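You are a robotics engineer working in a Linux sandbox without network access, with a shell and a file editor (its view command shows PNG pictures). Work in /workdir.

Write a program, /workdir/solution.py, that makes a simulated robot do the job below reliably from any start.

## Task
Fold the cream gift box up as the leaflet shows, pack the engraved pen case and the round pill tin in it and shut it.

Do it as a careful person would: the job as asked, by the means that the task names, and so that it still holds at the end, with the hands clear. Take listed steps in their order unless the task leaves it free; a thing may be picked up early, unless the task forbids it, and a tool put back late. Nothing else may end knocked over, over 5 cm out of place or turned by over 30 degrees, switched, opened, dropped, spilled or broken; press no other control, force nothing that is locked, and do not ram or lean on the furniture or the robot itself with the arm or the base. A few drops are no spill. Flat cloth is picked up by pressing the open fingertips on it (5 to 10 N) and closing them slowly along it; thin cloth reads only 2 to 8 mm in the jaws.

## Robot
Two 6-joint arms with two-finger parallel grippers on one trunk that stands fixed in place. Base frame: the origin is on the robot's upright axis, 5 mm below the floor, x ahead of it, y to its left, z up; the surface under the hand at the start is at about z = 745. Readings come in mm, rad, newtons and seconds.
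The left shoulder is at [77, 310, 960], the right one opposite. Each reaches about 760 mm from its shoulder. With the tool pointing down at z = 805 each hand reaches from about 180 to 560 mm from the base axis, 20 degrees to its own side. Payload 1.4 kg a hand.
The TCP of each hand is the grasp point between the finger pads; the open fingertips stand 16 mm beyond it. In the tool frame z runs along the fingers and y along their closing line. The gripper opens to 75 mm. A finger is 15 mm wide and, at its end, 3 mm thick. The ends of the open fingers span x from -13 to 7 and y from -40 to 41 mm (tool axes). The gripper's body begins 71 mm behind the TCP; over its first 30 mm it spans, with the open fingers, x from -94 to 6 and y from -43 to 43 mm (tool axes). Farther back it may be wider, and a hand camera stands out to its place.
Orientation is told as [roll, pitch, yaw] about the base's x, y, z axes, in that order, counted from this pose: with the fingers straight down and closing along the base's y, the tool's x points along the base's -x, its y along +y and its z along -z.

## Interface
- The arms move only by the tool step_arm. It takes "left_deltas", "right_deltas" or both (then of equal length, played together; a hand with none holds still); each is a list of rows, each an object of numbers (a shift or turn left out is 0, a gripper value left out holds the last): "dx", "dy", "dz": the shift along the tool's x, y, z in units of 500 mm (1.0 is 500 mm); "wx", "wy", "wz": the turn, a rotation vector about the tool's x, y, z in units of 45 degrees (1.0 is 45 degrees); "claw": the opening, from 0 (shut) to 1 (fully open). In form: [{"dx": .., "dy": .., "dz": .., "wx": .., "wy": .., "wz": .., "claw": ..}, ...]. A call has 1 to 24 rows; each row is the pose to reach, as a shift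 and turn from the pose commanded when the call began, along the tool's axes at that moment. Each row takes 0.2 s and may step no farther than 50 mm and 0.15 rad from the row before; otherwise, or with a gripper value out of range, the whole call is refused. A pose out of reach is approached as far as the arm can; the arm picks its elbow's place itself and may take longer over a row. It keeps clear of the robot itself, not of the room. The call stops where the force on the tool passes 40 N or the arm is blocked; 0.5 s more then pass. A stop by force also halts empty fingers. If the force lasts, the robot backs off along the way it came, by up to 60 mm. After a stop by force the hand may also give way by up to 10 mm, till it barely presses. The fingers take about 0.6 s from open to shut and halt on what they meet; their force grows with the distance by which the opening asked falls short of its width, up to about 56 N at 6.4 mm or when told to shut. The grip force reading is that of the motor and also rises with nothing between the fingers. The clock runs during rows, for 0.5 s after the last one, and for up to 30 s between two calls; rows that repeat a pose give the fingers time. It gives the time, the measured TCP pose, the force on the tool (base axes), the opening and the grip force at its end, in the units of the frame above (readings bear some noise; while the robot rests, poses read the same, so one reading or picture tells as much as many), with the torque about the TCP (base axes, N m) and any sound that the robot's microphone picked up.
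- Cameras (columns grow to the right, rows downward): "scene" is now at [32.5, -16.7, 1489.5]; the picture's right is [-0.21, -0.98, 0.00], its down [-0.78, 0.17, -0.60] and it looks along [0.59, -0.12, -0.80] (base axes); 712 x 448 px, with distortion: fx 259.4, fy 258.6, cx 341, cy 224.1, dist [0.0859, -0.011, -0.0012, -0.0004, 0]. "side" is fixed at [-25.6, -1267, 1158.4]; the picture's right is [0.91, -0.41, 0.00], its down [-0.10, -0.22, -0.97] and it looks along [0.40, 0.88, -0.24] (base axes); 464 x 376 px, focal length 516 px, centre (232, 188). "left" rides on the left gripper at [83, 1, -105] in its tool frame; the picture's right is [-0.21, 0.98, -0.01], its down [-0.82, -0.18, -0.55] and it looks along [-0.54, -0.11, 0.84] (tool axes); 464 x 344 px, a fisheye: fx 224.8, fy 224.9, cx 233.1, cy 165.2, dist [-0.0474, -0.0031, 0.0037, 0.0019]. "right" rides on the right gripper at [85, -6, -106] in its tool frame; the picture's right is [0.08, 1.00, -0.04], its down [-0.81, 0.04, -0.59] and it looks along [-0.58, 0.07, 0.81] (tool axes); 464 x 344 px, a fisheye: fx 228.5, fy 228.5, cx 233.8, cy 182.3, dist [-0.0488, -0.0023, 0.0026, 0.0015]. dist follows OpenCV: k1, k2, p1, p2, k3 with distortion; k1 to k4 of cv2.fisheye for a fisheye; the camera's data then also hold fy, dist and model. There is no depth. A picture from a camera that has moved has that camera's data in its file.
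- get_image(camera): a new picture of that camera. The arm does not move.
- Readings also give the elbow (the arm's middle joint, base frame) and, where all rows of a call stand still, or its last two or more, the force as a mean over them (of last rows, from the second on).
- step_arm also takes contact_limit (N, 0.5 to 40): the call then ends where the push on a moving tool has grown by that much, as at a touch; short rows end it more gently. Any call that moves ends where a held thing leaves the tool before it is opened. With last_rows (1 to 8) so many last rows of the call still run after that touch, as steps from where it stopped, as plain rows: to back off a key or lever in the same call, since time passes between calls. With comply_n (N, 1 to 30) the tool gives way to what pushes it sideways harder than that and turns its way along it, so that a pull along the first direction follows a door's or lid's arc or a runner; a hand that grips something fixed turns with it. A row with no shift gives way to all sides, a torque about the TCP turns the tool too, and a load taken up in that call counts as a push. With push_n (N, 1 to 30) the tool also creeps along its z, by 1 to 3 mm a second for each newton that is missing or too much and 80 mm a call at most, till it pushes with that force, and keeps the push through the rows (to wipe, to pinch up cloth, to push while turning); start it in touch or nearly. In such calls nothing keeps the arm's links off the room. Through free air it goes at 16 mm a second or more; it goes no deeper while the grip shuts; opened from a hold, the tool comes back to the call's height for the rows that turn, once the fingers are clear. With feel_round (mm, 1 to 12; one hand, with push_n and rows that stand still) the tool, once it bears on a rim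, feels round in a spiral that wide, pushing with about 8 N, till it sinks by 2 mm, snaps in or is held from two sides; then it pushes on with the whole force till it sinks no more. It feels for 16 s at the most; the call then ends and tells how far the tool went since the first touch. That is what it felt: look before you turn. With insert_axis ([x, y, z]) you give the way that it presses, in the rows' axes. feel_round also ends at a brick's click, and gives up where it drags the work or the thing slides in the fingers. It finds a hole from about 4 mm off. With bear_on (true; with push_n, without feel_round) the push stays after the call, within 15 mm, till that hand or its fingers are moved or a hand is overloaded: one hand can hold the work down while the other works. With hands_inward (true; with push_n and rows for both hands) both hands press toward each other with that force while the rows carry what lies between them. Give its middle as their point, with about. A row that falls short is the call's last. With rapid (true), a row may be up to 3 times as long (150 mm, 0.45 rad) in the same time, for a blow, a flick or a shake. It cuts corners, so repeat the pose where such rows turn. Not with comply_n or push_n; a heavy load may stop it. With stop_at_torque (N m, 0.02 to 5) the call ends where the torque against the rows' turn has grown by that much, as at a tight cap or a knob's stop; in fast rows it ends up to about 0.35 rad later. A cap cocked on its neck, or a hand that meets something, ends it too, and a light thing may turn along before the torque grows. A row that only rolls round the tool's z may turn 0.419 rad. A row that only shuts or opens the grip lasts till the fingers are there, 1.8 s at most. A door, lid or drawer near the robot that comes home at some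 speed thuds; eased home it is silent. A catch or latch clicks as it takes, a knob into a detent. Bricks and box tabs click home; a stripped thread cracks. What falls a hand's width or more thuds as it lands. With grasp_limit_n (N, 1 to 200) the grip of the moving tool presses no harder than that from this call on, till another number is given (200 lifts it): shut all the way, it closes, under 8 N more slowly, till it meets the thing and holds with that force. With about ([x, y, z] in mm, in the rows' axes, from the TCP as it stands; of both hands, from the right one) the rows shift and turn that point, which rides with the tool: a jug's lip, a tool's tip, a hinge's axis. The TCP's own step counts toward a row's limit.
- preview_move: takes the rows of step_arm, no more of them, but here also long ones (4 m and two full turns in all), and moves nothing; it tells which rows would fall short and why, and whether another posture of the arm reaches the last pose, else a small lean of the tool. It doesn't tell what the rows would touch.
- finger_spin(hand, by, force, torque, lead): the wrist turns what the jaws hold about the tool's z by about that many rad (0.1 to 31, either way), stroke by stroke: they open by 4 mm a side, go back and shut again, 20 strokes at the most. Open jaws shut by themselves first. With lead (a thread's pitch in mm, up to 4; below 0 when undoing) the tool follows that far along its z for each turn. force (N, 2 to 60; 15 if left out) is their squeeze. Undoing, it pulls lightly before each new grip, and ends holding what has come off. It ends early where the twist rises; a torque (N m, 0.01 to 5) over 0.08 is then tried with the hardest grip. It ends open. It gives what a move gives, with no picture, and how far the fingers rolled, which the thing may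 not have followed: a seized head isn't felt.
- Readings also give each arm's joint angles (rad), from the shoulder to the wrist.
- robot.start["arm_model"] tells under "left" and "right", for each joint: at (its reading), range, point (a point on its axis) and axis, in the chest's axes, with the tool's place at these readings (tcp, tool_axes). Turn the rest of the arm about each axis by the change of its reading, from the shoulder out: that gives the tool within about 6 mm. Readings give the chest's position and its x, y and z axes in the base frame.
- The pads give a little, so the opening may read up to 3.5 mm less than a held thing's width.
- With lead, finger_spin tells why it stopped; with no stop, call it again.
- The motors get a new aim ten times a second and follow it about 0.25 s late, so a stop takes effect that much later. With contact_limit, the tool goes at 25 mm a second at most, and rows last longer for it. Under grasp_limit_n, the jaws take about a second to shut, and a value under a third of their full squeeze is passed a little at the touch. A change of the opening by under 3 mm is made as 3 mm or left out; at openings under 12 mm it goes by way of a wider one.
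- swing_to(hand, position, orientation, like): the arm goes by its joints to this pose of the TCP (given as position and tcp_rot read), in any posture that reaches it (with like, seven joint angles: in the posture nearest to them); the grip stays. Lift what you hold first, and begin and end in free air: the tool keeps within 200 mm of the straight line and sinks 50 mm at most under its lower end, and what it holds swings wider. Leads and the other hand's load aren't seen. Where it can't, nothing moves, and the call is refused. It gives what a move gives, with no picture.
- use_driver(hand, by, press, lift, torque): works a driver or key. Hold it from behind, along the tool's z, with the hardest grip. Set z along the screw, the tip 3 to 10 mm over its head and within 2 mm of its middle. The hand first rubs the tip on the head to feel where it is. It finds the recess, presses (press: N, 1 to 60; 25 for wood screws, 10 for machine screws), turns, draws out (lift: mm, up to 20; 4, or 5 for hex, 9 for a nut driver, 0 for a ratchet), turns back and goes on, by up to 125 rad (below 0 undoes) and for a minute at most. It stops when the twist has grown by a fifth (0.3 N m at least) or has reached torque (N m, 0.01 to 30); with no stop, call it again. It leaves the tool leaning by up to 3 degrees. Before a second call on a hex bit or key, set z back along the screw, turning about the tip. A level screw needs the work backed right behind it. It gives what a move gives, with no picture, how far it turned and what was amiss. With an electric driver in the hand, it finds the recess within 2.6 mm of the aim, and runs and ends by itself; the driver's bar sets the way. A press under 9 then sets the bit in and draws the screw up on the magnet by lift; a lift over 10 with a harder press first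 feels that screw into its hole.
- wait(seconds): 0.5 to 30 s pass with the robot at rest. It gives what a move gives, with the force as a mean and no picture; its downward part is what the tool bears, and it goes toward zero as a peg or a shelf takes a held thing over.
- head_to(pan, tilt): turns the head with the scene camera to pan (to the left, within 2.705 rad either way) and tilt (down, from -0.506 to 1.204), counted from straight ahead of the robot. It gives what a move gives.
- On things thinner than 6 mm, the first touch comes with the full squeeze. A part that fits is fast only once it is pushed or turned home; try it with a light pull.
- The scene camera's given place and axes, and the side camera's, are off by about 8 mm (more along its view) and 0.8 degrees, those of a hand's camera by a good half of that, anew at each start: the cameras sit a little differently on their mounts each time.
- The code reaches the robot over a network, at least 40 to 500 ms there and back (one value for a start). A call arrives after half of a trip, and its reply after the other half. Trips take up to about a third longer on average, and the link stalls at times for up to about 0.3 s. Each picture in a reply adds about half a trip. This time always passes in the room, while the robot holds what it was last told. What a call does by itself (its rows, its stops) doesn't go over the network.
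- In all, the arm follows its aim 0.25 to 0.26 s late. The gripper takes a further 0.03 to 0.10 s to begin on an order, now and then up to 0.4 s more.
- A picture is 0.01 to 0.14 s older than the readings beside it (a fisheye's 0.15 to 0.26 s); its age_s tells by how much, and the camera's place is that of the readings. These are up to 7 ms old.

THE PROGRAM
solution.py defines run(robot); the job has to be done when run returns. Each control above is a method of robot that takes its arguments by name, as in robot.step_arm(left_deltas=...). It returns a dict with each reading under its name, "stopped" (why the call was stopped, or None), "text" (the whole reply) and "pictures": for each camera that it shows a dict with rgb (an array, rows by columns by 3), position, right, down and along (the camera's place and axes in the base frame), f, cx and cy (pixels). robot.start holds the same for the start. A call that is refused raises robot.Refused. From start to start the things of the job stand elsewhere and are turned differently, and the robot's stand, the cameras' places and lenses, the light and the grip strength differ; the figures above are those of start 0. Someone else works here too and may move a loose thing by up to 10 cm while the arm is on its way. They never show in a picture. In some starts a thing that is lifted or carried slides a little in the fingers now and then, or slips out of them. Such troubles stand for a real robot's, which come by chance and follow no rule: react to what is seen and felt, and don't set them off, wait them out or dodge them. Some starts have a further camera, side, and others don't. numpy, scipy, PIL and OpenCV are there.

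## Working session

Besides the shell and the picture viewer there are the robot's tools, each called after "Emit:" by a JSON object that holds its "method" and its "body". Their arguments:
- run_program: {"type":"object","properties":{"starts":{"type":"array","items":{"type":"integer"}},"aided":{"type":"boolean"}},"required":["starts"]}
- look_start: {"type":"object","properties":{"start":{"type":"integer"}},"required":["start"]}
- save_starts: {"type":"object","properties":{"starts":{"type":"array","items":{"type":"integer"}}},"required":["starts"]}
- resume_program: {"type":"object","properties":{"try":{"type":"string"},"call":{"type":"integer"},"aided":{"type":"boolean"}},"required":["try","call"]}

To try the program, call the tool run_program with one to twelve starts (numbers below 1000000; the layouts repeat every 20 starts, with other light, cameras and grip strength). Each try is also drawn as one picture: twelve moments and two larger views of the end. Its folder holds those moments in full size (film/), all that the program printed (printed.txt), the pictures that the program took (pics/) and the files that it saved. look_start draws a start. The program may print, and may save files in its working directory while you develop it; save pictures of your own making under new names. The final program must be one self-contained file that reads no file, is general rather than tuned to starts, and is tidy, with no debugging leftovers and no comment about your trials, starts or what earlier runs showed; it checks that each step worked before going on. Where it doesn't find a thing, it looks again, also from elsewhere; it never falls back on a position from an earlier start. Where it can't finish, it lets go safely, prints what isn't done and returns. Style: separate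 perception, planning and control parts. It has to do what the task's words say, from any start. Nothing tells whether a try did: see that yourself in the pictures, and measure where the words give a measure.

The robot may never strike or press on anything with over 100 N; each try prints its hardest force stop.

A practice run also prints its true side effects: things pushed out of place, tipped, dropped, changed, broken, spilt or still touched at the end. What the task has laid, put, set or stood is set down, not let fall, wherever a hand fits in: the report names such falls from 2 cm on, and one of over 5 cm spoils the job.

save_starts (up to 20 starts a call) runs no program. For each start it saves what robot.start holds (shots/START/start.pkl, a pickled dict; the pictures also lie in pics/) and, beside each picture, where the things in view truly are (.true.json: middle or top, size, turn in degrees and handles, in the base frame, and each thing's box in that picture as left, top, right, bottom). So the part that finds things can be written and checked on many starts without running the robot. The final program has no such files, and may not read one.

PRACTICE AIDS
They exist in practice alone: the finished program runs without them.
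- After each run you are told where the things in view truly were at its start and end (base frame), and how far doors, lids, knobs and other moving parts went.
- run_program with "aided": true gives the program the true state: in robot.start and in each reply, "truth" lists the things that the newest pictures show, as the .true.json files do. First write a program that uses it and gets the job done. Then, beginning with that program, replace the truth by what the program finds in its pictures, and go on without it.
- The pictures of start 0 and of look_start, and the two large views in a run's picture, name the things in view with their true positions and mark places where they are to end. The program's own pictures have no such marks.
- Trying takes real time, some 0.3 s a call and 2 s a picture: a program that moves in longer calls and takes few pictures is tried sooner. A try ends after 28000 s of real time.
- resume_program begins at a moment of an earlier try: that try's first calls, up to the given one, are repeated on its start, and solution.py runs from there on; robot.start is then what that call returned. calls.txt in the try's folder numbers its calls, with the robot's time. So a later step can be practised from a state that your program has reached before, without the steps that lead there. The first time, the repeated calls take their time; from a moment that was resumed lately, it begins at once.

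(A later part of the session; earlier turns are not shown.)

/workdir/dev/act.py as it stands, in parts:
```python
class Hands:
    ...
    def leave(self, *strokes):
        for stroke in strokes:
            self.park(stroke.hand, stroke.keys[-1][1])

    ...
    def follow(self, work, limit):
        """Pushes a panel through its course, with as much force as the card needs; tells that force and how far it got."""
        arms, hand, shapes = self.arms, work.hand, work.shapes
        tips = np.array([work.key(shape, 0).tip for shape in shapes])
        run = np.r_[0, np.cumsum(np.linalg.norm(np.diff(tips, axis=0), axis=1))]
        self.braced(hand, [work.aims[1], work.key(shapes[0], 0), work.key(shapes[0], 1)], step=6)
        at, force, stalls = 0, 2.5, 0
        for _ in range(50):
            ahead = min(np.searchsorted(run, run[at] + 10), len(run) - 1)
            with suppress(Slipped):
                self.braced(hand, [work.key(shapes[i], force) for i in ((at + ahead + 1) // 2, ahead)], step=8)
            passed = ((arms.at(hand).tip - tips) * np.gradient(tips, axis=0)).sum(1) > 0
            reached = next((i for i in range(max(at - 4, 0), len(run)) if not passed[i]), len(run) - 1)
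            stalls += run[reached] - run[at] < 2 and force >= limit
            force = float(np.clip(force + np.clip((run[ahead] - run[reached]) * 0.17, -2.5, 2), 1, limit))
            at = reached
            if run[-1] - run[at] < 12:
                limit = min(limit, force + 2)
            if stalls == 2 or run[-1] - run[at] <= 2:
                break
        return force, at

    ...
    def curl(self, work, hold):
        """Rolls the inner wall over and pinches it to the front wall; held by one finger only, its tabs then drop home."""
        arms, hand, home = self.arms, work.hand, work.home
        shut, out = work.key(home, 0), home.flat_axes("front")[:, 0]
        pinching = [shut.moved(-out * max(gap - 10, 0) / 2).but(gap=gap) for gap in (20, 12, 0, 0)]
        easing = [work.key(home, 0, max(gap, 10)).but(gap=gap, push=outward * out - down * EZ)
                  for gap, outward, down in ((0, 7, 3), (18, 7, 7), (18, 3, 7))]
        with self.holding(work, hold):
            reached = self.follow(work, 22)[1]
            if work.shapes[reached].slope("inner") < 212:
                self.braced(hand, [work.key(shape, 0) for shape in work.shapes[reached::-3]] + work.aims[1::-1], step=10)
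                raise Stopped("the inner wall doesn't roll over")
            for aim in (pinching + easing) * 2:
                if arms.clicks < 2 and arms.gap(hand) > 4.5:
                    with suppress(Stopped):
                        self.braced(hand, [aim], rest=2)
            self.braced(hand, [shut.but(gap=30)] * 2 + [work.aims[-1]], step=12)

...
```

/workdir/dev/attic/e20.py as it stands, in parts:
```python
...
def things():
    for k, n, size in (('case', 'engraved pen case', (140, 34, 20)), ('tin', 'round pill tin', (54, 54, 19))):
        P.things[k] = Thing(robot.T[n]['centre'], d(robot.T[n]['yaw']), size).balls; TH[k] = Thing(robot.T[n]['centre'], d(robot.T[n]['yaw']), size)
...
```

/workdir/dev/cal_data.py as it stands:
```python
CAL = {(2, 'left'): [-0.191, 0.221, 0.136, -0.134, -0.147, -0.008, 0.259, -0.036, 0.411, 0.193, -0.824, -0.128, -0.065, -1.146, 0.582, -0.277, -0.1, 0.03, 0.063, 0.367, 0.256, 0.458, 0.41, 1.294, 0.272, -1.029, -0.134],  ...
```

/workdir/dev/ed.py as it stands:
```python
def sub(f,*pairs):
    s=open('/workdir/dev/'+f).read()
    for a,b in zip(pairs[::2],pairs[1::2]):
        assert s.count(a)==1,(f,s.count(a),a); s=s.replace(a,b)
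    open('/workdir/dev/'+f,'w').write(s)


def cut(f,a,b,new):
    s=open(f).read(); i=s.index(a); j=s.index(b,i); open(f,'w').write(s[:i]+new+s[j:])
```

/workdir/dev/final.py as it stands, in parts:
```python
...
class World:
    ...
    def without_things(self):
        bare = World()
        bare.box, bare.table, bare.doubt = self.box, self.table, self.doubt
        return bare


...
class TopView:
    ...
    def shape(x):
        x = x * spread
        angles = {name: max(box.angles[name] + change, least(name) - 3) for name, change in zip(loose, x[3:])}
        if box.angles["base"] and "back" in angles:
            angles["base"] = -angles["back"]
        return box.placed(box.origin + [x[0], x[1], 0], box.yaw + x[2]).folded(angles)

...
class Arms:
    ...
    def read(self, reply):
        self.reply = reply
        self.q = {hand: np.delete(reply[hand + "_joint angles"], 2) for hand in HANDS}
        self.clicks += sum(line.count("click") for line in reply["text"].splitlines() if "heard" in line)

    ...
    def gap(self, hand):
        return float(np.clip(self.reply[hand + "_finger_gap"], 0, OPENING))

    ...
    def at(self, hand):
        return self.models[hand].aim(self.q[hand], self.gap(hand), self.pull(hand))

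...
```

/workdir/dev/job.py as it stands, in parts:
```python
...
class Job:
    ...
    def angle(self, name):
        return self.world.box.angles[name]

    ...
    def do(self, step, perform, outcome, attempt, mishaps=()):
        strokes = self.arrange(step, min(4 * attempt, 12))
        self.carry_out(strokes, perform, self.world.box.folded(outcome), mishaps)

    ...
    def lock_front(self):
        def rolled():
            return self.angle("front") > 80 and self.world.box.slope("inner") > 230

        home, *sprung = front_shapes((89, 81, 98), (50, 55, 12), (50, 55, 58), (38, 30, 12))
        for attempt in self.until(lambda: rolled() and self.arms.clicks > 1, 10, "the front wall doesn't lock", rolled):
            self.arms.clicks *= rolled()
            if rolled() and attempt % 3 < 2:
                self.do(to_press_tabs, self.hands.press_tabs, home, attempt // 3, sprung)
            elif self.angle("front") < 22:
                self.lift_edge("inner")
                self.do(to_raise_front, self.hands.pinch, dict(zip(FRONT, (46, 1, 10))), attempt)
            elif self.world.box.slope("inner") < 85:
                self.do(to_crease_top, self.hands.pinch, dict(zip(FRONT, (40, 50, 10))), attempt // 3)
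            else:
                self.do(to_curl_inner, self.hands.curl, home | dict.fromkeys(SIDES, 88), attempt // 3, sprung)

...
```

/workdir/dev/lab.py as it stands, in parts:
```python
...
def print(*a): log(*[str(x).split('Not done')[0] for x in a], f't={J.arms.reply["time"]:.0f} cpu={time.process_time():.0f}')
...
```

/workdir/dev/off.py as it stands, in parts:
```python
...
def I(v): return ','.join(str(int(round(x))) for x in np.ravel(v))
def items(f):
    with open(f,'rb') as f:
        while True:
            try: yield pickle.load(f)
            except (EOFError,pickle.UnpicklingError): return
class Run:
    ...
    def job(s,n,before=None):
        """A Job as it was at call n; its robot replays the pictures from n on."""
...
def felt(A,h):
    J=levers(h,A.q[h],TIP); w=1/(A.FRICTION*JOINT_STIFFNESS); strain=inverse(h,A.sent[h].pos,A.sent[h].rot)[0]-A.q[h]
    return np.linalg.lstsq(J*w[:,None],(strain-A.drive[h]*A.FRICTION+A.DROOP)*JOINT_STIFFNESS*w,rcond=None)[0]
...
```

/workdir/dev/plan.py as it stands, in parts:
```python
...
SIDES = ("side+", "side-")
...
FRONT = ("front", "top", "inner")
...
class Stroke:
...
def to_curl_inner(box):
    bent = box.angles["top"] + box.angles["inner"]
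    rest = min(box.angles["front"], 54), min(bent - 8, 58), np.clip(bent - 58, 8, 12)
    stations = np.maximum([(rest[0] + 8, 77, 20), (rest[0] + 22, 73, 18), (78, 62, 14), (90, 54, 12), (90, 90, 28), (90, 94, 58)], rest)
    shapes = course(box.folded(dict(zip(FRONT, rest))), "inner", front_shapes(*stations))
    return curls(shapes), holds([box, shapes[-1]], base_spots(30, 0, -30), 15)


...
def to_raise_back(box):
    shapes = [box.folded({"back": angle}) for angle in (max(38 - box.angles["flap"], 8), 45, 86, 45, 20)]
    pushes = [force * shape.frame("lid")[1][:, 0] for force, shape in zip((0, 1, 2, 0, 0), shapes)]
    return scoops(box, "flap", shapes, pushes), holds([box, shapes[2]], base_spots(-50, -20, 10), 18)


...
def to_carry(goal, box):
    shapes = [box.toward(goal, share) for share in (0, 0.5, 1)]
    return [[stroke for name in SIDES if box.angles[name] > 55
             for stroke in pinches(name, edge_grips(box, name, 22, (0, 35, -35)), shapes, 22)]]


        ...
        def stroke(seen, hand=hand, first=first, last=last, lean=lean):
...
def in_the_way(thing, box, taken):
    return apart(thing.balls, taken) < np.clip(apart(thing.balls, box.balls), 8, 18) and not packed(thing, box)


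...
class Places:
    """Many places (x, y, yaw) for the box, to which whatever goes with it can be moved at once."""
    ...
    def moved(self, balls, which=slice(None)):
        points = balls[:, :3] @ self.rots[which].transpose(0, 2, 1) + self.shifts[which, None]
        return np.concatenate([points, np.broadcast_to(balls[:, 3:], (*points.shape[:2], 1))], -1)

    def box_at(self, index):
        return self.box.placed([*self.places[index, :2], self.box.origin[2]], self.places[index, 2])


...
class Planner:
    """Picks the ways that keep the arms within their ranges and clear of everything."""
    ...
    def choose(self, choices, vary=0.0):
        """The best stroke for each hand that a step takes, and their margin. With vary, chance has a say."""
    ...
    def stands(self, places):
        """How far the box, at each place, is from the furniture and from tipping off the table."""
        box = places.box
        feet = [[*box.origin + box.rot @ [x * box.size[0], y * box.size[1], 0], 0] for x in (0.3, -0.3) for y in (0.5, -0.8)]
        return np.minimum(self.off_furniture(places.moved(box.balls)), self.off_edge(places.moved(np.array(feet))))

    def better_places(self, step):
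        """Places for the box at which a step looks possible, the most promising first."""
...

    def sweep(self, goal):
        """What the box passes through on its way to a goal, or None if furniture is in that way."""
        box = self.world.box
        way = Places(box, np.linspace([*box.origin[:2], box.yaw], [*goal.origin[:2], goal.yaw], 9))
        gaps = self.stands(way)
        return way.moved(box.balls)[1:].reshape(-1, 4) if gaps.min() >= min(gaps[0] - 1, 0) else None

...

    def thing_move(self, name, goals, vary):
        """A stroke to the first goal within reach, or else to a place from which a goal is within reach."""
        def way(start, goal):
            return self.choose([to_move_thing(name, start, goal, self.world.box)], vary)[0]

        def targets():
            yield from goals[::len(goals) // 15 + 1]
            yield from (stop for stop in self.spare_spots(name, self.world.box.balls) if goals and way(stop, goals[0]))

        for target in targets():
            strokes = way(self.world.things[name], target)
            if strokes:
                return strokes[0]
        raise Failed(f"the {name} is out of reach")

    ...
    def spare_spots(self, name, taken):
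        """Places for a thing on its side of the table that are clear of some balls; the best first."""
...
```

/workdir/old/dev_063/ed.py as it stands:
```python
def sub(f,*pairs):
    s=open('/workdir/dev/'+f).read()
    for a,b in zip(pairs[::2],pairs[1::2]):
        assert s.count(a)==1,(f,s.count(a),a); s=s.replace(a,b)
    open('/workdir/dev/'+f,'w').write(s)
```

```bash
cd /workdir/dev && python - <<'E'
exec(open('/workdir/dev/off.py').read())
for r,ns in (('073:19',[*range(446,454),*range(529,538),*range(546,551)]),('071:12',range(405,416))):
  R=Run(r); print(r,R.T[ns[0]][''].get('size'),R.job(ns[0]).world.box.size,R.job(ns[0]).world.box.angles['top'])
  for n in ns:
    if R.L[n][1]!='step_arm': continue
    T=R.T[n]; J=R.job(n); A=J.arms; box=J.world.box; f,t,i=(T[k]['now'] for k in FRONT); h=box.size[2]; c=lambda a:np.cos(np.radians(a)); s=lambda a:np.sin(np.radians(a))
    print(n,f,t,i,'foot %.1f %.1f'%(h*c(f)+7*c(f+t)+h*c(f+t+i),h*s(f)+7*s(f+t)+h*s(f+t+i)),T['side+']['now'],T['front ear+']['now'],T['front ear-']['now'],I((A.at('left').tip-box.origin)@box.rot),'f'+I(felt(A,'left')@box.rot),I(A.gap('left')))
E
```

```text
073:19 [194.0, 167.0, 3.0] [194.7 166.9  52.2] 80.0
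447 89.8 69.7 108.5 foot -8.2 2.5 88.3 89.6 89.6 1,77,58 f0,1,0 60
448 89.8 69.8 108.3 foot -8.3 2.5 88.3 89.6 89.6 0,78,57 f0,0,-6 60
449 89.8 70.0 108.1 foot -8.3 2.5 88.3 89.6 89.6 0,79,56 f0,0,-12 60
450 89.8 70.1 107.9 foot -8.4 2.4 88.3 89.6 89.6 0,79,55 f0,1,-17 60
451 89.8 70.2 107.7 foot -8.5 2.4 88.3 89.6 89.6 -1,79,54 f0,1,-23 60
452 89.7 70.4 107.5 foot -8.5 2.4 88.3 89.6 89.6 -5,79,50 f0,1,-27 60
453 89.7 70.1 107.6 foot -8.7 2.5 88.3 89.6 89.6 0,77,93 f0,0,-1 60
529 89.7 76.9 103.4 foot -6.5 1.6 88.6 89.6 89.6 -1,89,13 f0,6,-6 19
530 89.7 77.6 102.6 foot -6.6 1.5 88.6 89.6 89.6 -2,88,11 f-1,3,-4 18
531 89.6 77.7 101.3 foot -7.7 1.6 88.6 89.6 89.6 -1,76,11 f0,0,1 21
532 89.6 77.9 101.1 foot -7.7 1.5 88.5 89.9 89.9 -2,80,11 f0,0,0 12
533 89.8 78.2 102.3 foot -6.4 1.5 88.8 89.6 89.6 -2,82,11 f0,0,1 9
534 89.8 78.2 102.3 foot -6.4 1.5 88.8 89.6 89.6 -2,82,11 f0,0,1 9
535 89.8 78.2 102.2 foot -6.5 1.5 88.8 89.6 89.6 -1,84,11 f0,6,-2 9
536 89.7 79.0 101.4 foot -6.5 1.4 88.7 89.6 89.6 -2,88,9 f-1,6,-3 19
537 89.6 79.1 100.9 foot -6.9 1.4 88.7 89.6 89.6 -3,87,9 f-1,3,-3 19
546 89.6 79.3 99.8 foot -7.7 1.4 88.7 89.6 89.6 0,78,89 f0,1,1 60
548 89.6 79.7 99.4 foot -7.7 1.3 88.7 89.6 89.6 -2,78,56 f0,1,0 60
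549 89.5 80.6 98.5 foot -7.7 1.2 88.7 89.6 89.6 -1,78,56 f0,1,-6 60
550 89.5 80.6 98.5 foot -7.7 1.2 88.7 89.6 89.6 -1,79,90 f0,0,0 60
071:12 [184.0, 182.0, 3.0] [184.9 183.1  46.8] 83.50711366943871
405 89.7 69.9 107.4 foot -8.8 2.5 88.3 89.6 89.6 -1,73,46 f0,-1,-1 44
406 89.7 69.9 107.3 foot -8.8 2.5 88.3 89.6 89.6 0,74,33 f0,-1,-2 44
407 89.6 69.9 107.2 foot -8.9 2.5 88.3 89.6 89.6 -2,76,21 f0,-1,0 38
408 89.6 69.9 107.2 foot -8.9 2.5 88.3 89.6 89.6 -1,80,13 f0,-1,-2 28
409 89.6 70.0 107.1 foot -8.9 2.5 88.3 89.6 89.6 1,85,14 f0,0,-1 20
410 89.6 70.1 105.7 foot -10.0 2.6 88.2 89.6 89.6 -1,88,13 f0,0,0 12
411 89.9 70.9 109.3 foot -6.4 2.3 88.3 89.6 89.6 0,89,13 f0,0,-1 8
412 89.9 70.9 109.3 foot -6.4 2.3 88.3 89.6 89.6 0,89,13 f0,0,-1 8
413 89.9 70.8 109.3 foot -6.5 2.3 88.3 89.6 89.6 0,92,13 f0,6,-3 8
414 89.6 80.3 100.1 foot -6.6 1.2 88.6 89.6 89.6 -1,97,11 f-1,7,-5 19
415 89.5 80.4 98.6 foot -7.7 1.2 88.6 89.6 89.6 2,101,85 f0,0,-1 30
```

```bash
cd /workdir/dev && python - <<'E'
from ed import sub, cut
sub('act.py','((0, 7, 3), (18, 7, 7), (18, 3, 7))','((0, 7, 0), (18, 8, 0), (18, 8, 6), (18, 7, 12), (18, 3, 10))',
'''            passed = ((arms.at(hand).tip - tips) * np.gradient(tips, axis=0)).sum(1) > 0
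            reached = next((i for i in range(max(at - 4, 0), len(run)) if not passed[i]), len(run) - 1)
''','''            offsets = arms.at(hand).tip - tips
            nearest = min(range(max(at - 4, 0), ahead + 1), key=lambda i: np.linalg.norm(offsets[i]))
            passed = (offsets * np.gradient(tips, axis=0)).sum(1) > 0
            reached = next((i for i in range(nearest, len(run)) if not passed[i]), len(run) - 1)
''')
sub('plan.py','(rest[0] + 22, 73, 18)','(rest[0] / 2 + 41, 73, 18)')
sub('job.py','''            if rolled() and attempt % 3 < 2:
                self.do(to_press_tabs, self.hands.press_tabs, home, attempt // 3, sprung)
            elif self.angle("front") < 22:''','''            if self.angle("front") < 22:''',
'''attempt // 3, sprung)

    def fold_lid''','''attempt // 3, sprung)
                if rolled() and self.arms.clicks < 2:
                    self.do(to_press_tabs, self.hands.press_tabs, home, 0, sprung)

    def fold_lid''')
E
bash mk; sed -n '/^def to_carry/,/^def to_move_thing/p' plan.py; python - <<'E'
exec(open('/workdir/dev/off.py').read())
R=Run('073:19'); J=R.job(634); P=J.planner; box=J.world.box; bare=Planner(P.models,J.world.without_things()); step=to_raise_back
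print(box.origin,np.degrees(box.yaw),[t.centre for t in J.world.things.values()],J.world.table.leaflet[0],J.world.table.leaflet[2], 'carry here',bare.choose(to_carry(box,box))[1])
for goal in islice(P.better_places(step),20):
    sw=P.sweep(goal); s,m=bare.choose(step(goal)); mv,mm=bare.choose(to_carry(goal,box)); o=[]
    if sw is not None and s and mv:
        taken=np.vstack([sw]+[x.balls for x in s+mv]); o=[(n,len(P.spare_spots(n,taken))) for n,t in J.world.things.items() if in_the_way(t,box,taken)]
    print(I(goal.origin[:2]),I(np.degrees(goal.yaw)),sw is not None,I(m),I(mm),o)
E
```

```text
def to_carry(goal, box):
    shapes = [box.toward(goal, share) for share in (0, 0.5, 1)]
    return [[stroke for name in SIDES if box.angles[name] > 55
             for stroke in pinches(name, edge_grips(box, name, 22, (0, 35, -35)), shapes, 22)]]


def to_drag(goal, box):
    shapes = [box.toward(goal, share) for share in (0, 0.5, 1)]
    return (drags(shapes, [("base", x, box.size[1] / 2 - 35, abs(x) / 20) for x in (0, 50, -50)]),
            drags(shapes, [("lid", box.size[1] / 2, y, abs(y) / 20) for y in (0, 50, -50)]))


def to_move_thing(name, thing, goal, box):
[450.5 328.5 746.7] -15.174527746275123 [array([ 404.9, -514.8,  746.7]), array([266. , 392. , 746.7])] [ 540.3 -240.5  895.2] [230.2 175.    0. ] carry here 25.0
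324,10 5 False 13 25 []
352,-17 -3 False 14 25 []
375,60 0 False 13 25 []
318,-55 6 False 13 25 []
359,-103 -5 False 14 23 []
314,133 7 False 13 25 []
343,118 2 False 13 25 []
333,20 2 False 12 25 []
304,103 10 False 11 25 []
350,-66 -3 False 14 25 []
302,-17 6 False 12 25 []
359,-10 -2 False 13 25 []
327,94 5 False 13 25 []
373,-126 -8 False 14 25 []
310,-36 3 False 13 25 []
306,83 7 False 12 25 []
352,57 0 False 14 25 []
336,-40 0 False 13 25 []
374,-28 -10 False 11 25 []
327,132 4 False 12 25 []
```

```bash
cd /workdir/dev && python - <<'E'
from ed import sub, cut
cut('plan.py','    def sweep(self, goal):','    def thing_move(','''    def stops(self, goal):
        """Where the box may go first on a way to a goal that is clear of the furniture, and the space that this way takes."""
        box = self.world.box
        start, end = (np.array([*shape.origin[:2], shape.yaw]) for shape in (box, goal))
        for shares in (1, 0.5, (1, 0, 0), (1, 0, 1), (0, 1, 0), (0, 1, 1)):
            stop = start + (end - start) * shares
            way = Places(box, np.vstack([np.linspace(start, stop, 7), np.unique(np.linspace(stop, end, 7)[1:], axis=0)]))
            gaps = self.stands(way)
            if gaps.min() >= min(gaps[0] - 1, 0):
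                yield way.box_at(6), way.moved(box.balls)[1:].reshape(-1, 4)

    def rearrangement(self, step, wanted):
        """Where the box has to go for a step, how it gets there, and the space that the things have to leave."""
        box, bare, best = self.world.box, Planner(self.models, self.world.without_things()), None
        transport = to_carry if max(box.angles[name] for name in SIDES) > 55 else to_drag
        for count, goal in enumerate(islice(self.better_places(step), 20)):
            strokes, margin = bare.choose(step(goal))
            for stop, swept in self.stops(goal) if margin > wanted else ():
                moves = bare.choose(transport(stop, box))[0]
                taken = np.vstack([swept] + [stroke.balls for stroke in strokes + moves])
                blocking = [name for name, thing in self.world.things.items() if in_the_way(thing, box, taken)]
                if moves and all(self.spare_spots(name, taken) for name in blocking):
                    wanted, best = margin, (stop, transport, taken)
                    break
            if best and wanted > 12 - count:
                break
        return best

''')
E
bash mk; python - <<'E'
exec(open('/workdir/dev/off.py').read())
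R=Run('073:19'); J=R.job(634); P=J.planner
for i in range(3):
    print('margin',P.choose(to_raise_back(J.world.box))[1]); r=P.rearrangement(to_raise_back,0); print(r[0].origin,np.degrees(r[0].yaw),[in_the_way(t,J.world.box,r[2]) for t in J.world.things.values()]); J.world.box=r[0]
E
cat simall; (time bash simall) 2>&1 | grep -o "OK\|Stopped.*\|^[0-9]*:\|Error.*\|^real.*" | tr '\n' ' '
```

```text
margin -1
[318.4 328.5 746.7] -15.174527746275123 [np.False_, True]
margin -1
[315.3  17.2 746.7] 6.325664774354251 [np.False_, True]
margin 12.561703888115273
[316.3  36.4 746.7] 7.536453515417677 [np.False_, np.False_]
cd /workdir/dev; echo ${@:-$(seq 0 19)} | tr ' ' '\n' | xargs -P2 -I{} sh -c 'python3 sim.py {} > /tmp/sim{}.txt 2>&1'; for i in ${@:-$(seq 0 19)}; do tr '\n' ' ' < /tmp/sim$i.txt | sed 's/The box is folded, packed and shut./OK/; s/Not done.*lid\.//; s/  */ /g'; echo; done
0: OK 1: OK 2: OK 3: OK 4: OK 5: OK 6: OK 7: OK 8: OK 9: OK 10: OK 11: OK 12: OK 13: OK 14: OK 15: OK 16: OK 17: OK 18: OK 19: OK real	2m45.773s 
```

```bash
cd /workdir/dev && bash mk lab.py; cat sim.py | cut -c1-220
```

```text
"""The job with ideal eyes on a kinematic stand-in: tests the planning chain."""
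import sys,os,pickle,time
os.environ['OMP_NUM_THREADS']=os.environ['OPENBLAS_NUM_THREADS']='1'
exec(open('/workdir/dev/final.py').read())
np.set_printoptions(precision=1,suppress=True,linewidth=200)
LAY=pickle.load(open('/workdir/dev/layouts2.pkl','rb'))
class Dry:
    class Refused(Exception): pass
    def __init__(s,n):
        s.start=pickle.load(open(f'/workdir/shots/{n}/start.pkl','rb'))
        s.cmd={h:(np.array(s.start[h+'_position']),from_rpy(s.start[h+'_tcp_rot'])) for h in HANDS}; s.gap={h:75 for h in HANDS}; s.n=0; s.t=0; s.least=3
    def reply(s):
        r=dict(s.start,pictures={},time=s.t); s.n+=1
        for h in HANDS: r[h+'_joint angles']=list(np.insert(inverse(h,*s.cmd[h])[0],2,0)); r[h+'_finger_gap']=max(s.gap[h],s.least)
        return r
    def step_arm(s,**kw):
        if 'grasp_limit_n' in kw: s.least=44 if kw['grasp_limit_n']==30 else 3
        for h in HANDS:
            rows=kw.get(h+'_deltas')
            if not rows: continue
            assert 1<=len(rows)<=24; p0,R0=s.cmd[h]; n=len(rows)
            for w in rows:
                p=p0+R0@[w.get(k,0)*500 for k in('dx','dy','dz')]; R=R0@from_rotvec(np.array([w.get(k,0) for k in('wx','wy','wz')])*np.pi/4)
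                assert np.linalg.norm(p-s.cmd[h][0])<=50 and np.trace(R.T@s.cmd[h][1])>=1+2*np.cos(.15)
                assert 0<=w['claw']<=1; s.gap[h]=75*w['claw']; s.cmd[h]=(p,R)
        s.t+=n*.2+.7
        return s.reply()
    def swing_to(s,hand,position,orientation): s.cmd[hand]=(np.array(position),from_rpy(orientation)); return s.reply()
def world_of(w,n):
    l=LAY[n]; w.box=Box(l['size'],l['origin'],l['yaw']); w.table=Table.__new__(Table); w.table.outline,w.table.leaflet=l['table'],l['leaflet']
    w.things={k:THINGS[k].placed([*c[:2],l['origin'][2]],np.radians(y)) for k,(c,y) in l['things'].items()}
class Eyes:
    def __init__(s,robot,arms,world): s.world=world
    def find_blank(s): world_of(s.world,N); return True
    def through(s,h): return h
    def box_moved(s): return False
    def learn(s,v): s.world.doubt=0; print(f'views{len(v)}' if len(v)<28 else '',end='')
    def track(s,e,*a): s.world.box=e
    def box_view(s,h): return h
    def find_thing(s,name,hand=None,near=None):
        if near: s.world.things[name]=near
        return True
Arms.at=lambda s,h: s.aim[h].relaxed().moved(getattr(s,'lead',0)) if hasattr(s,'aim') else s.models[h].aim(s.q[h],75)
Hands.follow=lambda s,w,l:(s.braced(w.hand,[w.aims[1]]+[w.key(x,4) for x in w.shapes[::8]]),(4,len(w.shapes)-1))[1]
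def label(step): return (step.func.__name__[3:7]+':'+step.args[0].replace('ront ear','e').replace('ack ear','e').replace('ide','').replace('ing','')) if hasattr(step,'func') else step.__name__[3:]
def wrap(cls,name,after):
    f=getattr(cls,name)
    def g(*a,**k): r=f(*a,**k); after(r,*a); return r
    setattr(cls,name,g)
_arr=Job.arrange
def arr(s,step,vary=0):
    global STEP; STEP=step; r=_arr(s,step,vary); m=min(x.margin for x in r)
    if m<5: print(f'{label(step)}={m:.0f}',end=' ',flush=True)
    return r
Job.arrange=arr
wrap(Planner,'rearrangement',lambda r,s,step,w: print(f"[{label(step)}>{'none' if r is None else ('drag' if r[1] is to_drag else '')+'%.0f,%.0f,%.0f'%(*r[0].origin[:2],np.degrees(r[0].yaw))}]",end=' ',flush=True))
wrap(Planner,'thing_move',lambda r,s,name,goals,v: len(goals)>1 and print(f'<{name}>%.0f,%.0f>'%tuple(r.goal.centre[:2]),end=' '))
_init=Job.__init__
def init(s,r): global J; _init(s,r); J=s
Job.__init__=init
if __name__=='__main__':
  for N in map(int,sys.argv[1:]):
    t=time.time(); print(f'{N}:',end=' '); r=Dry(N); run(r); print(f'   {label(STEP)} {r.n} calls {r.t:.0f} s, cpu {time.time()-t:.0f}',flush=True)
```

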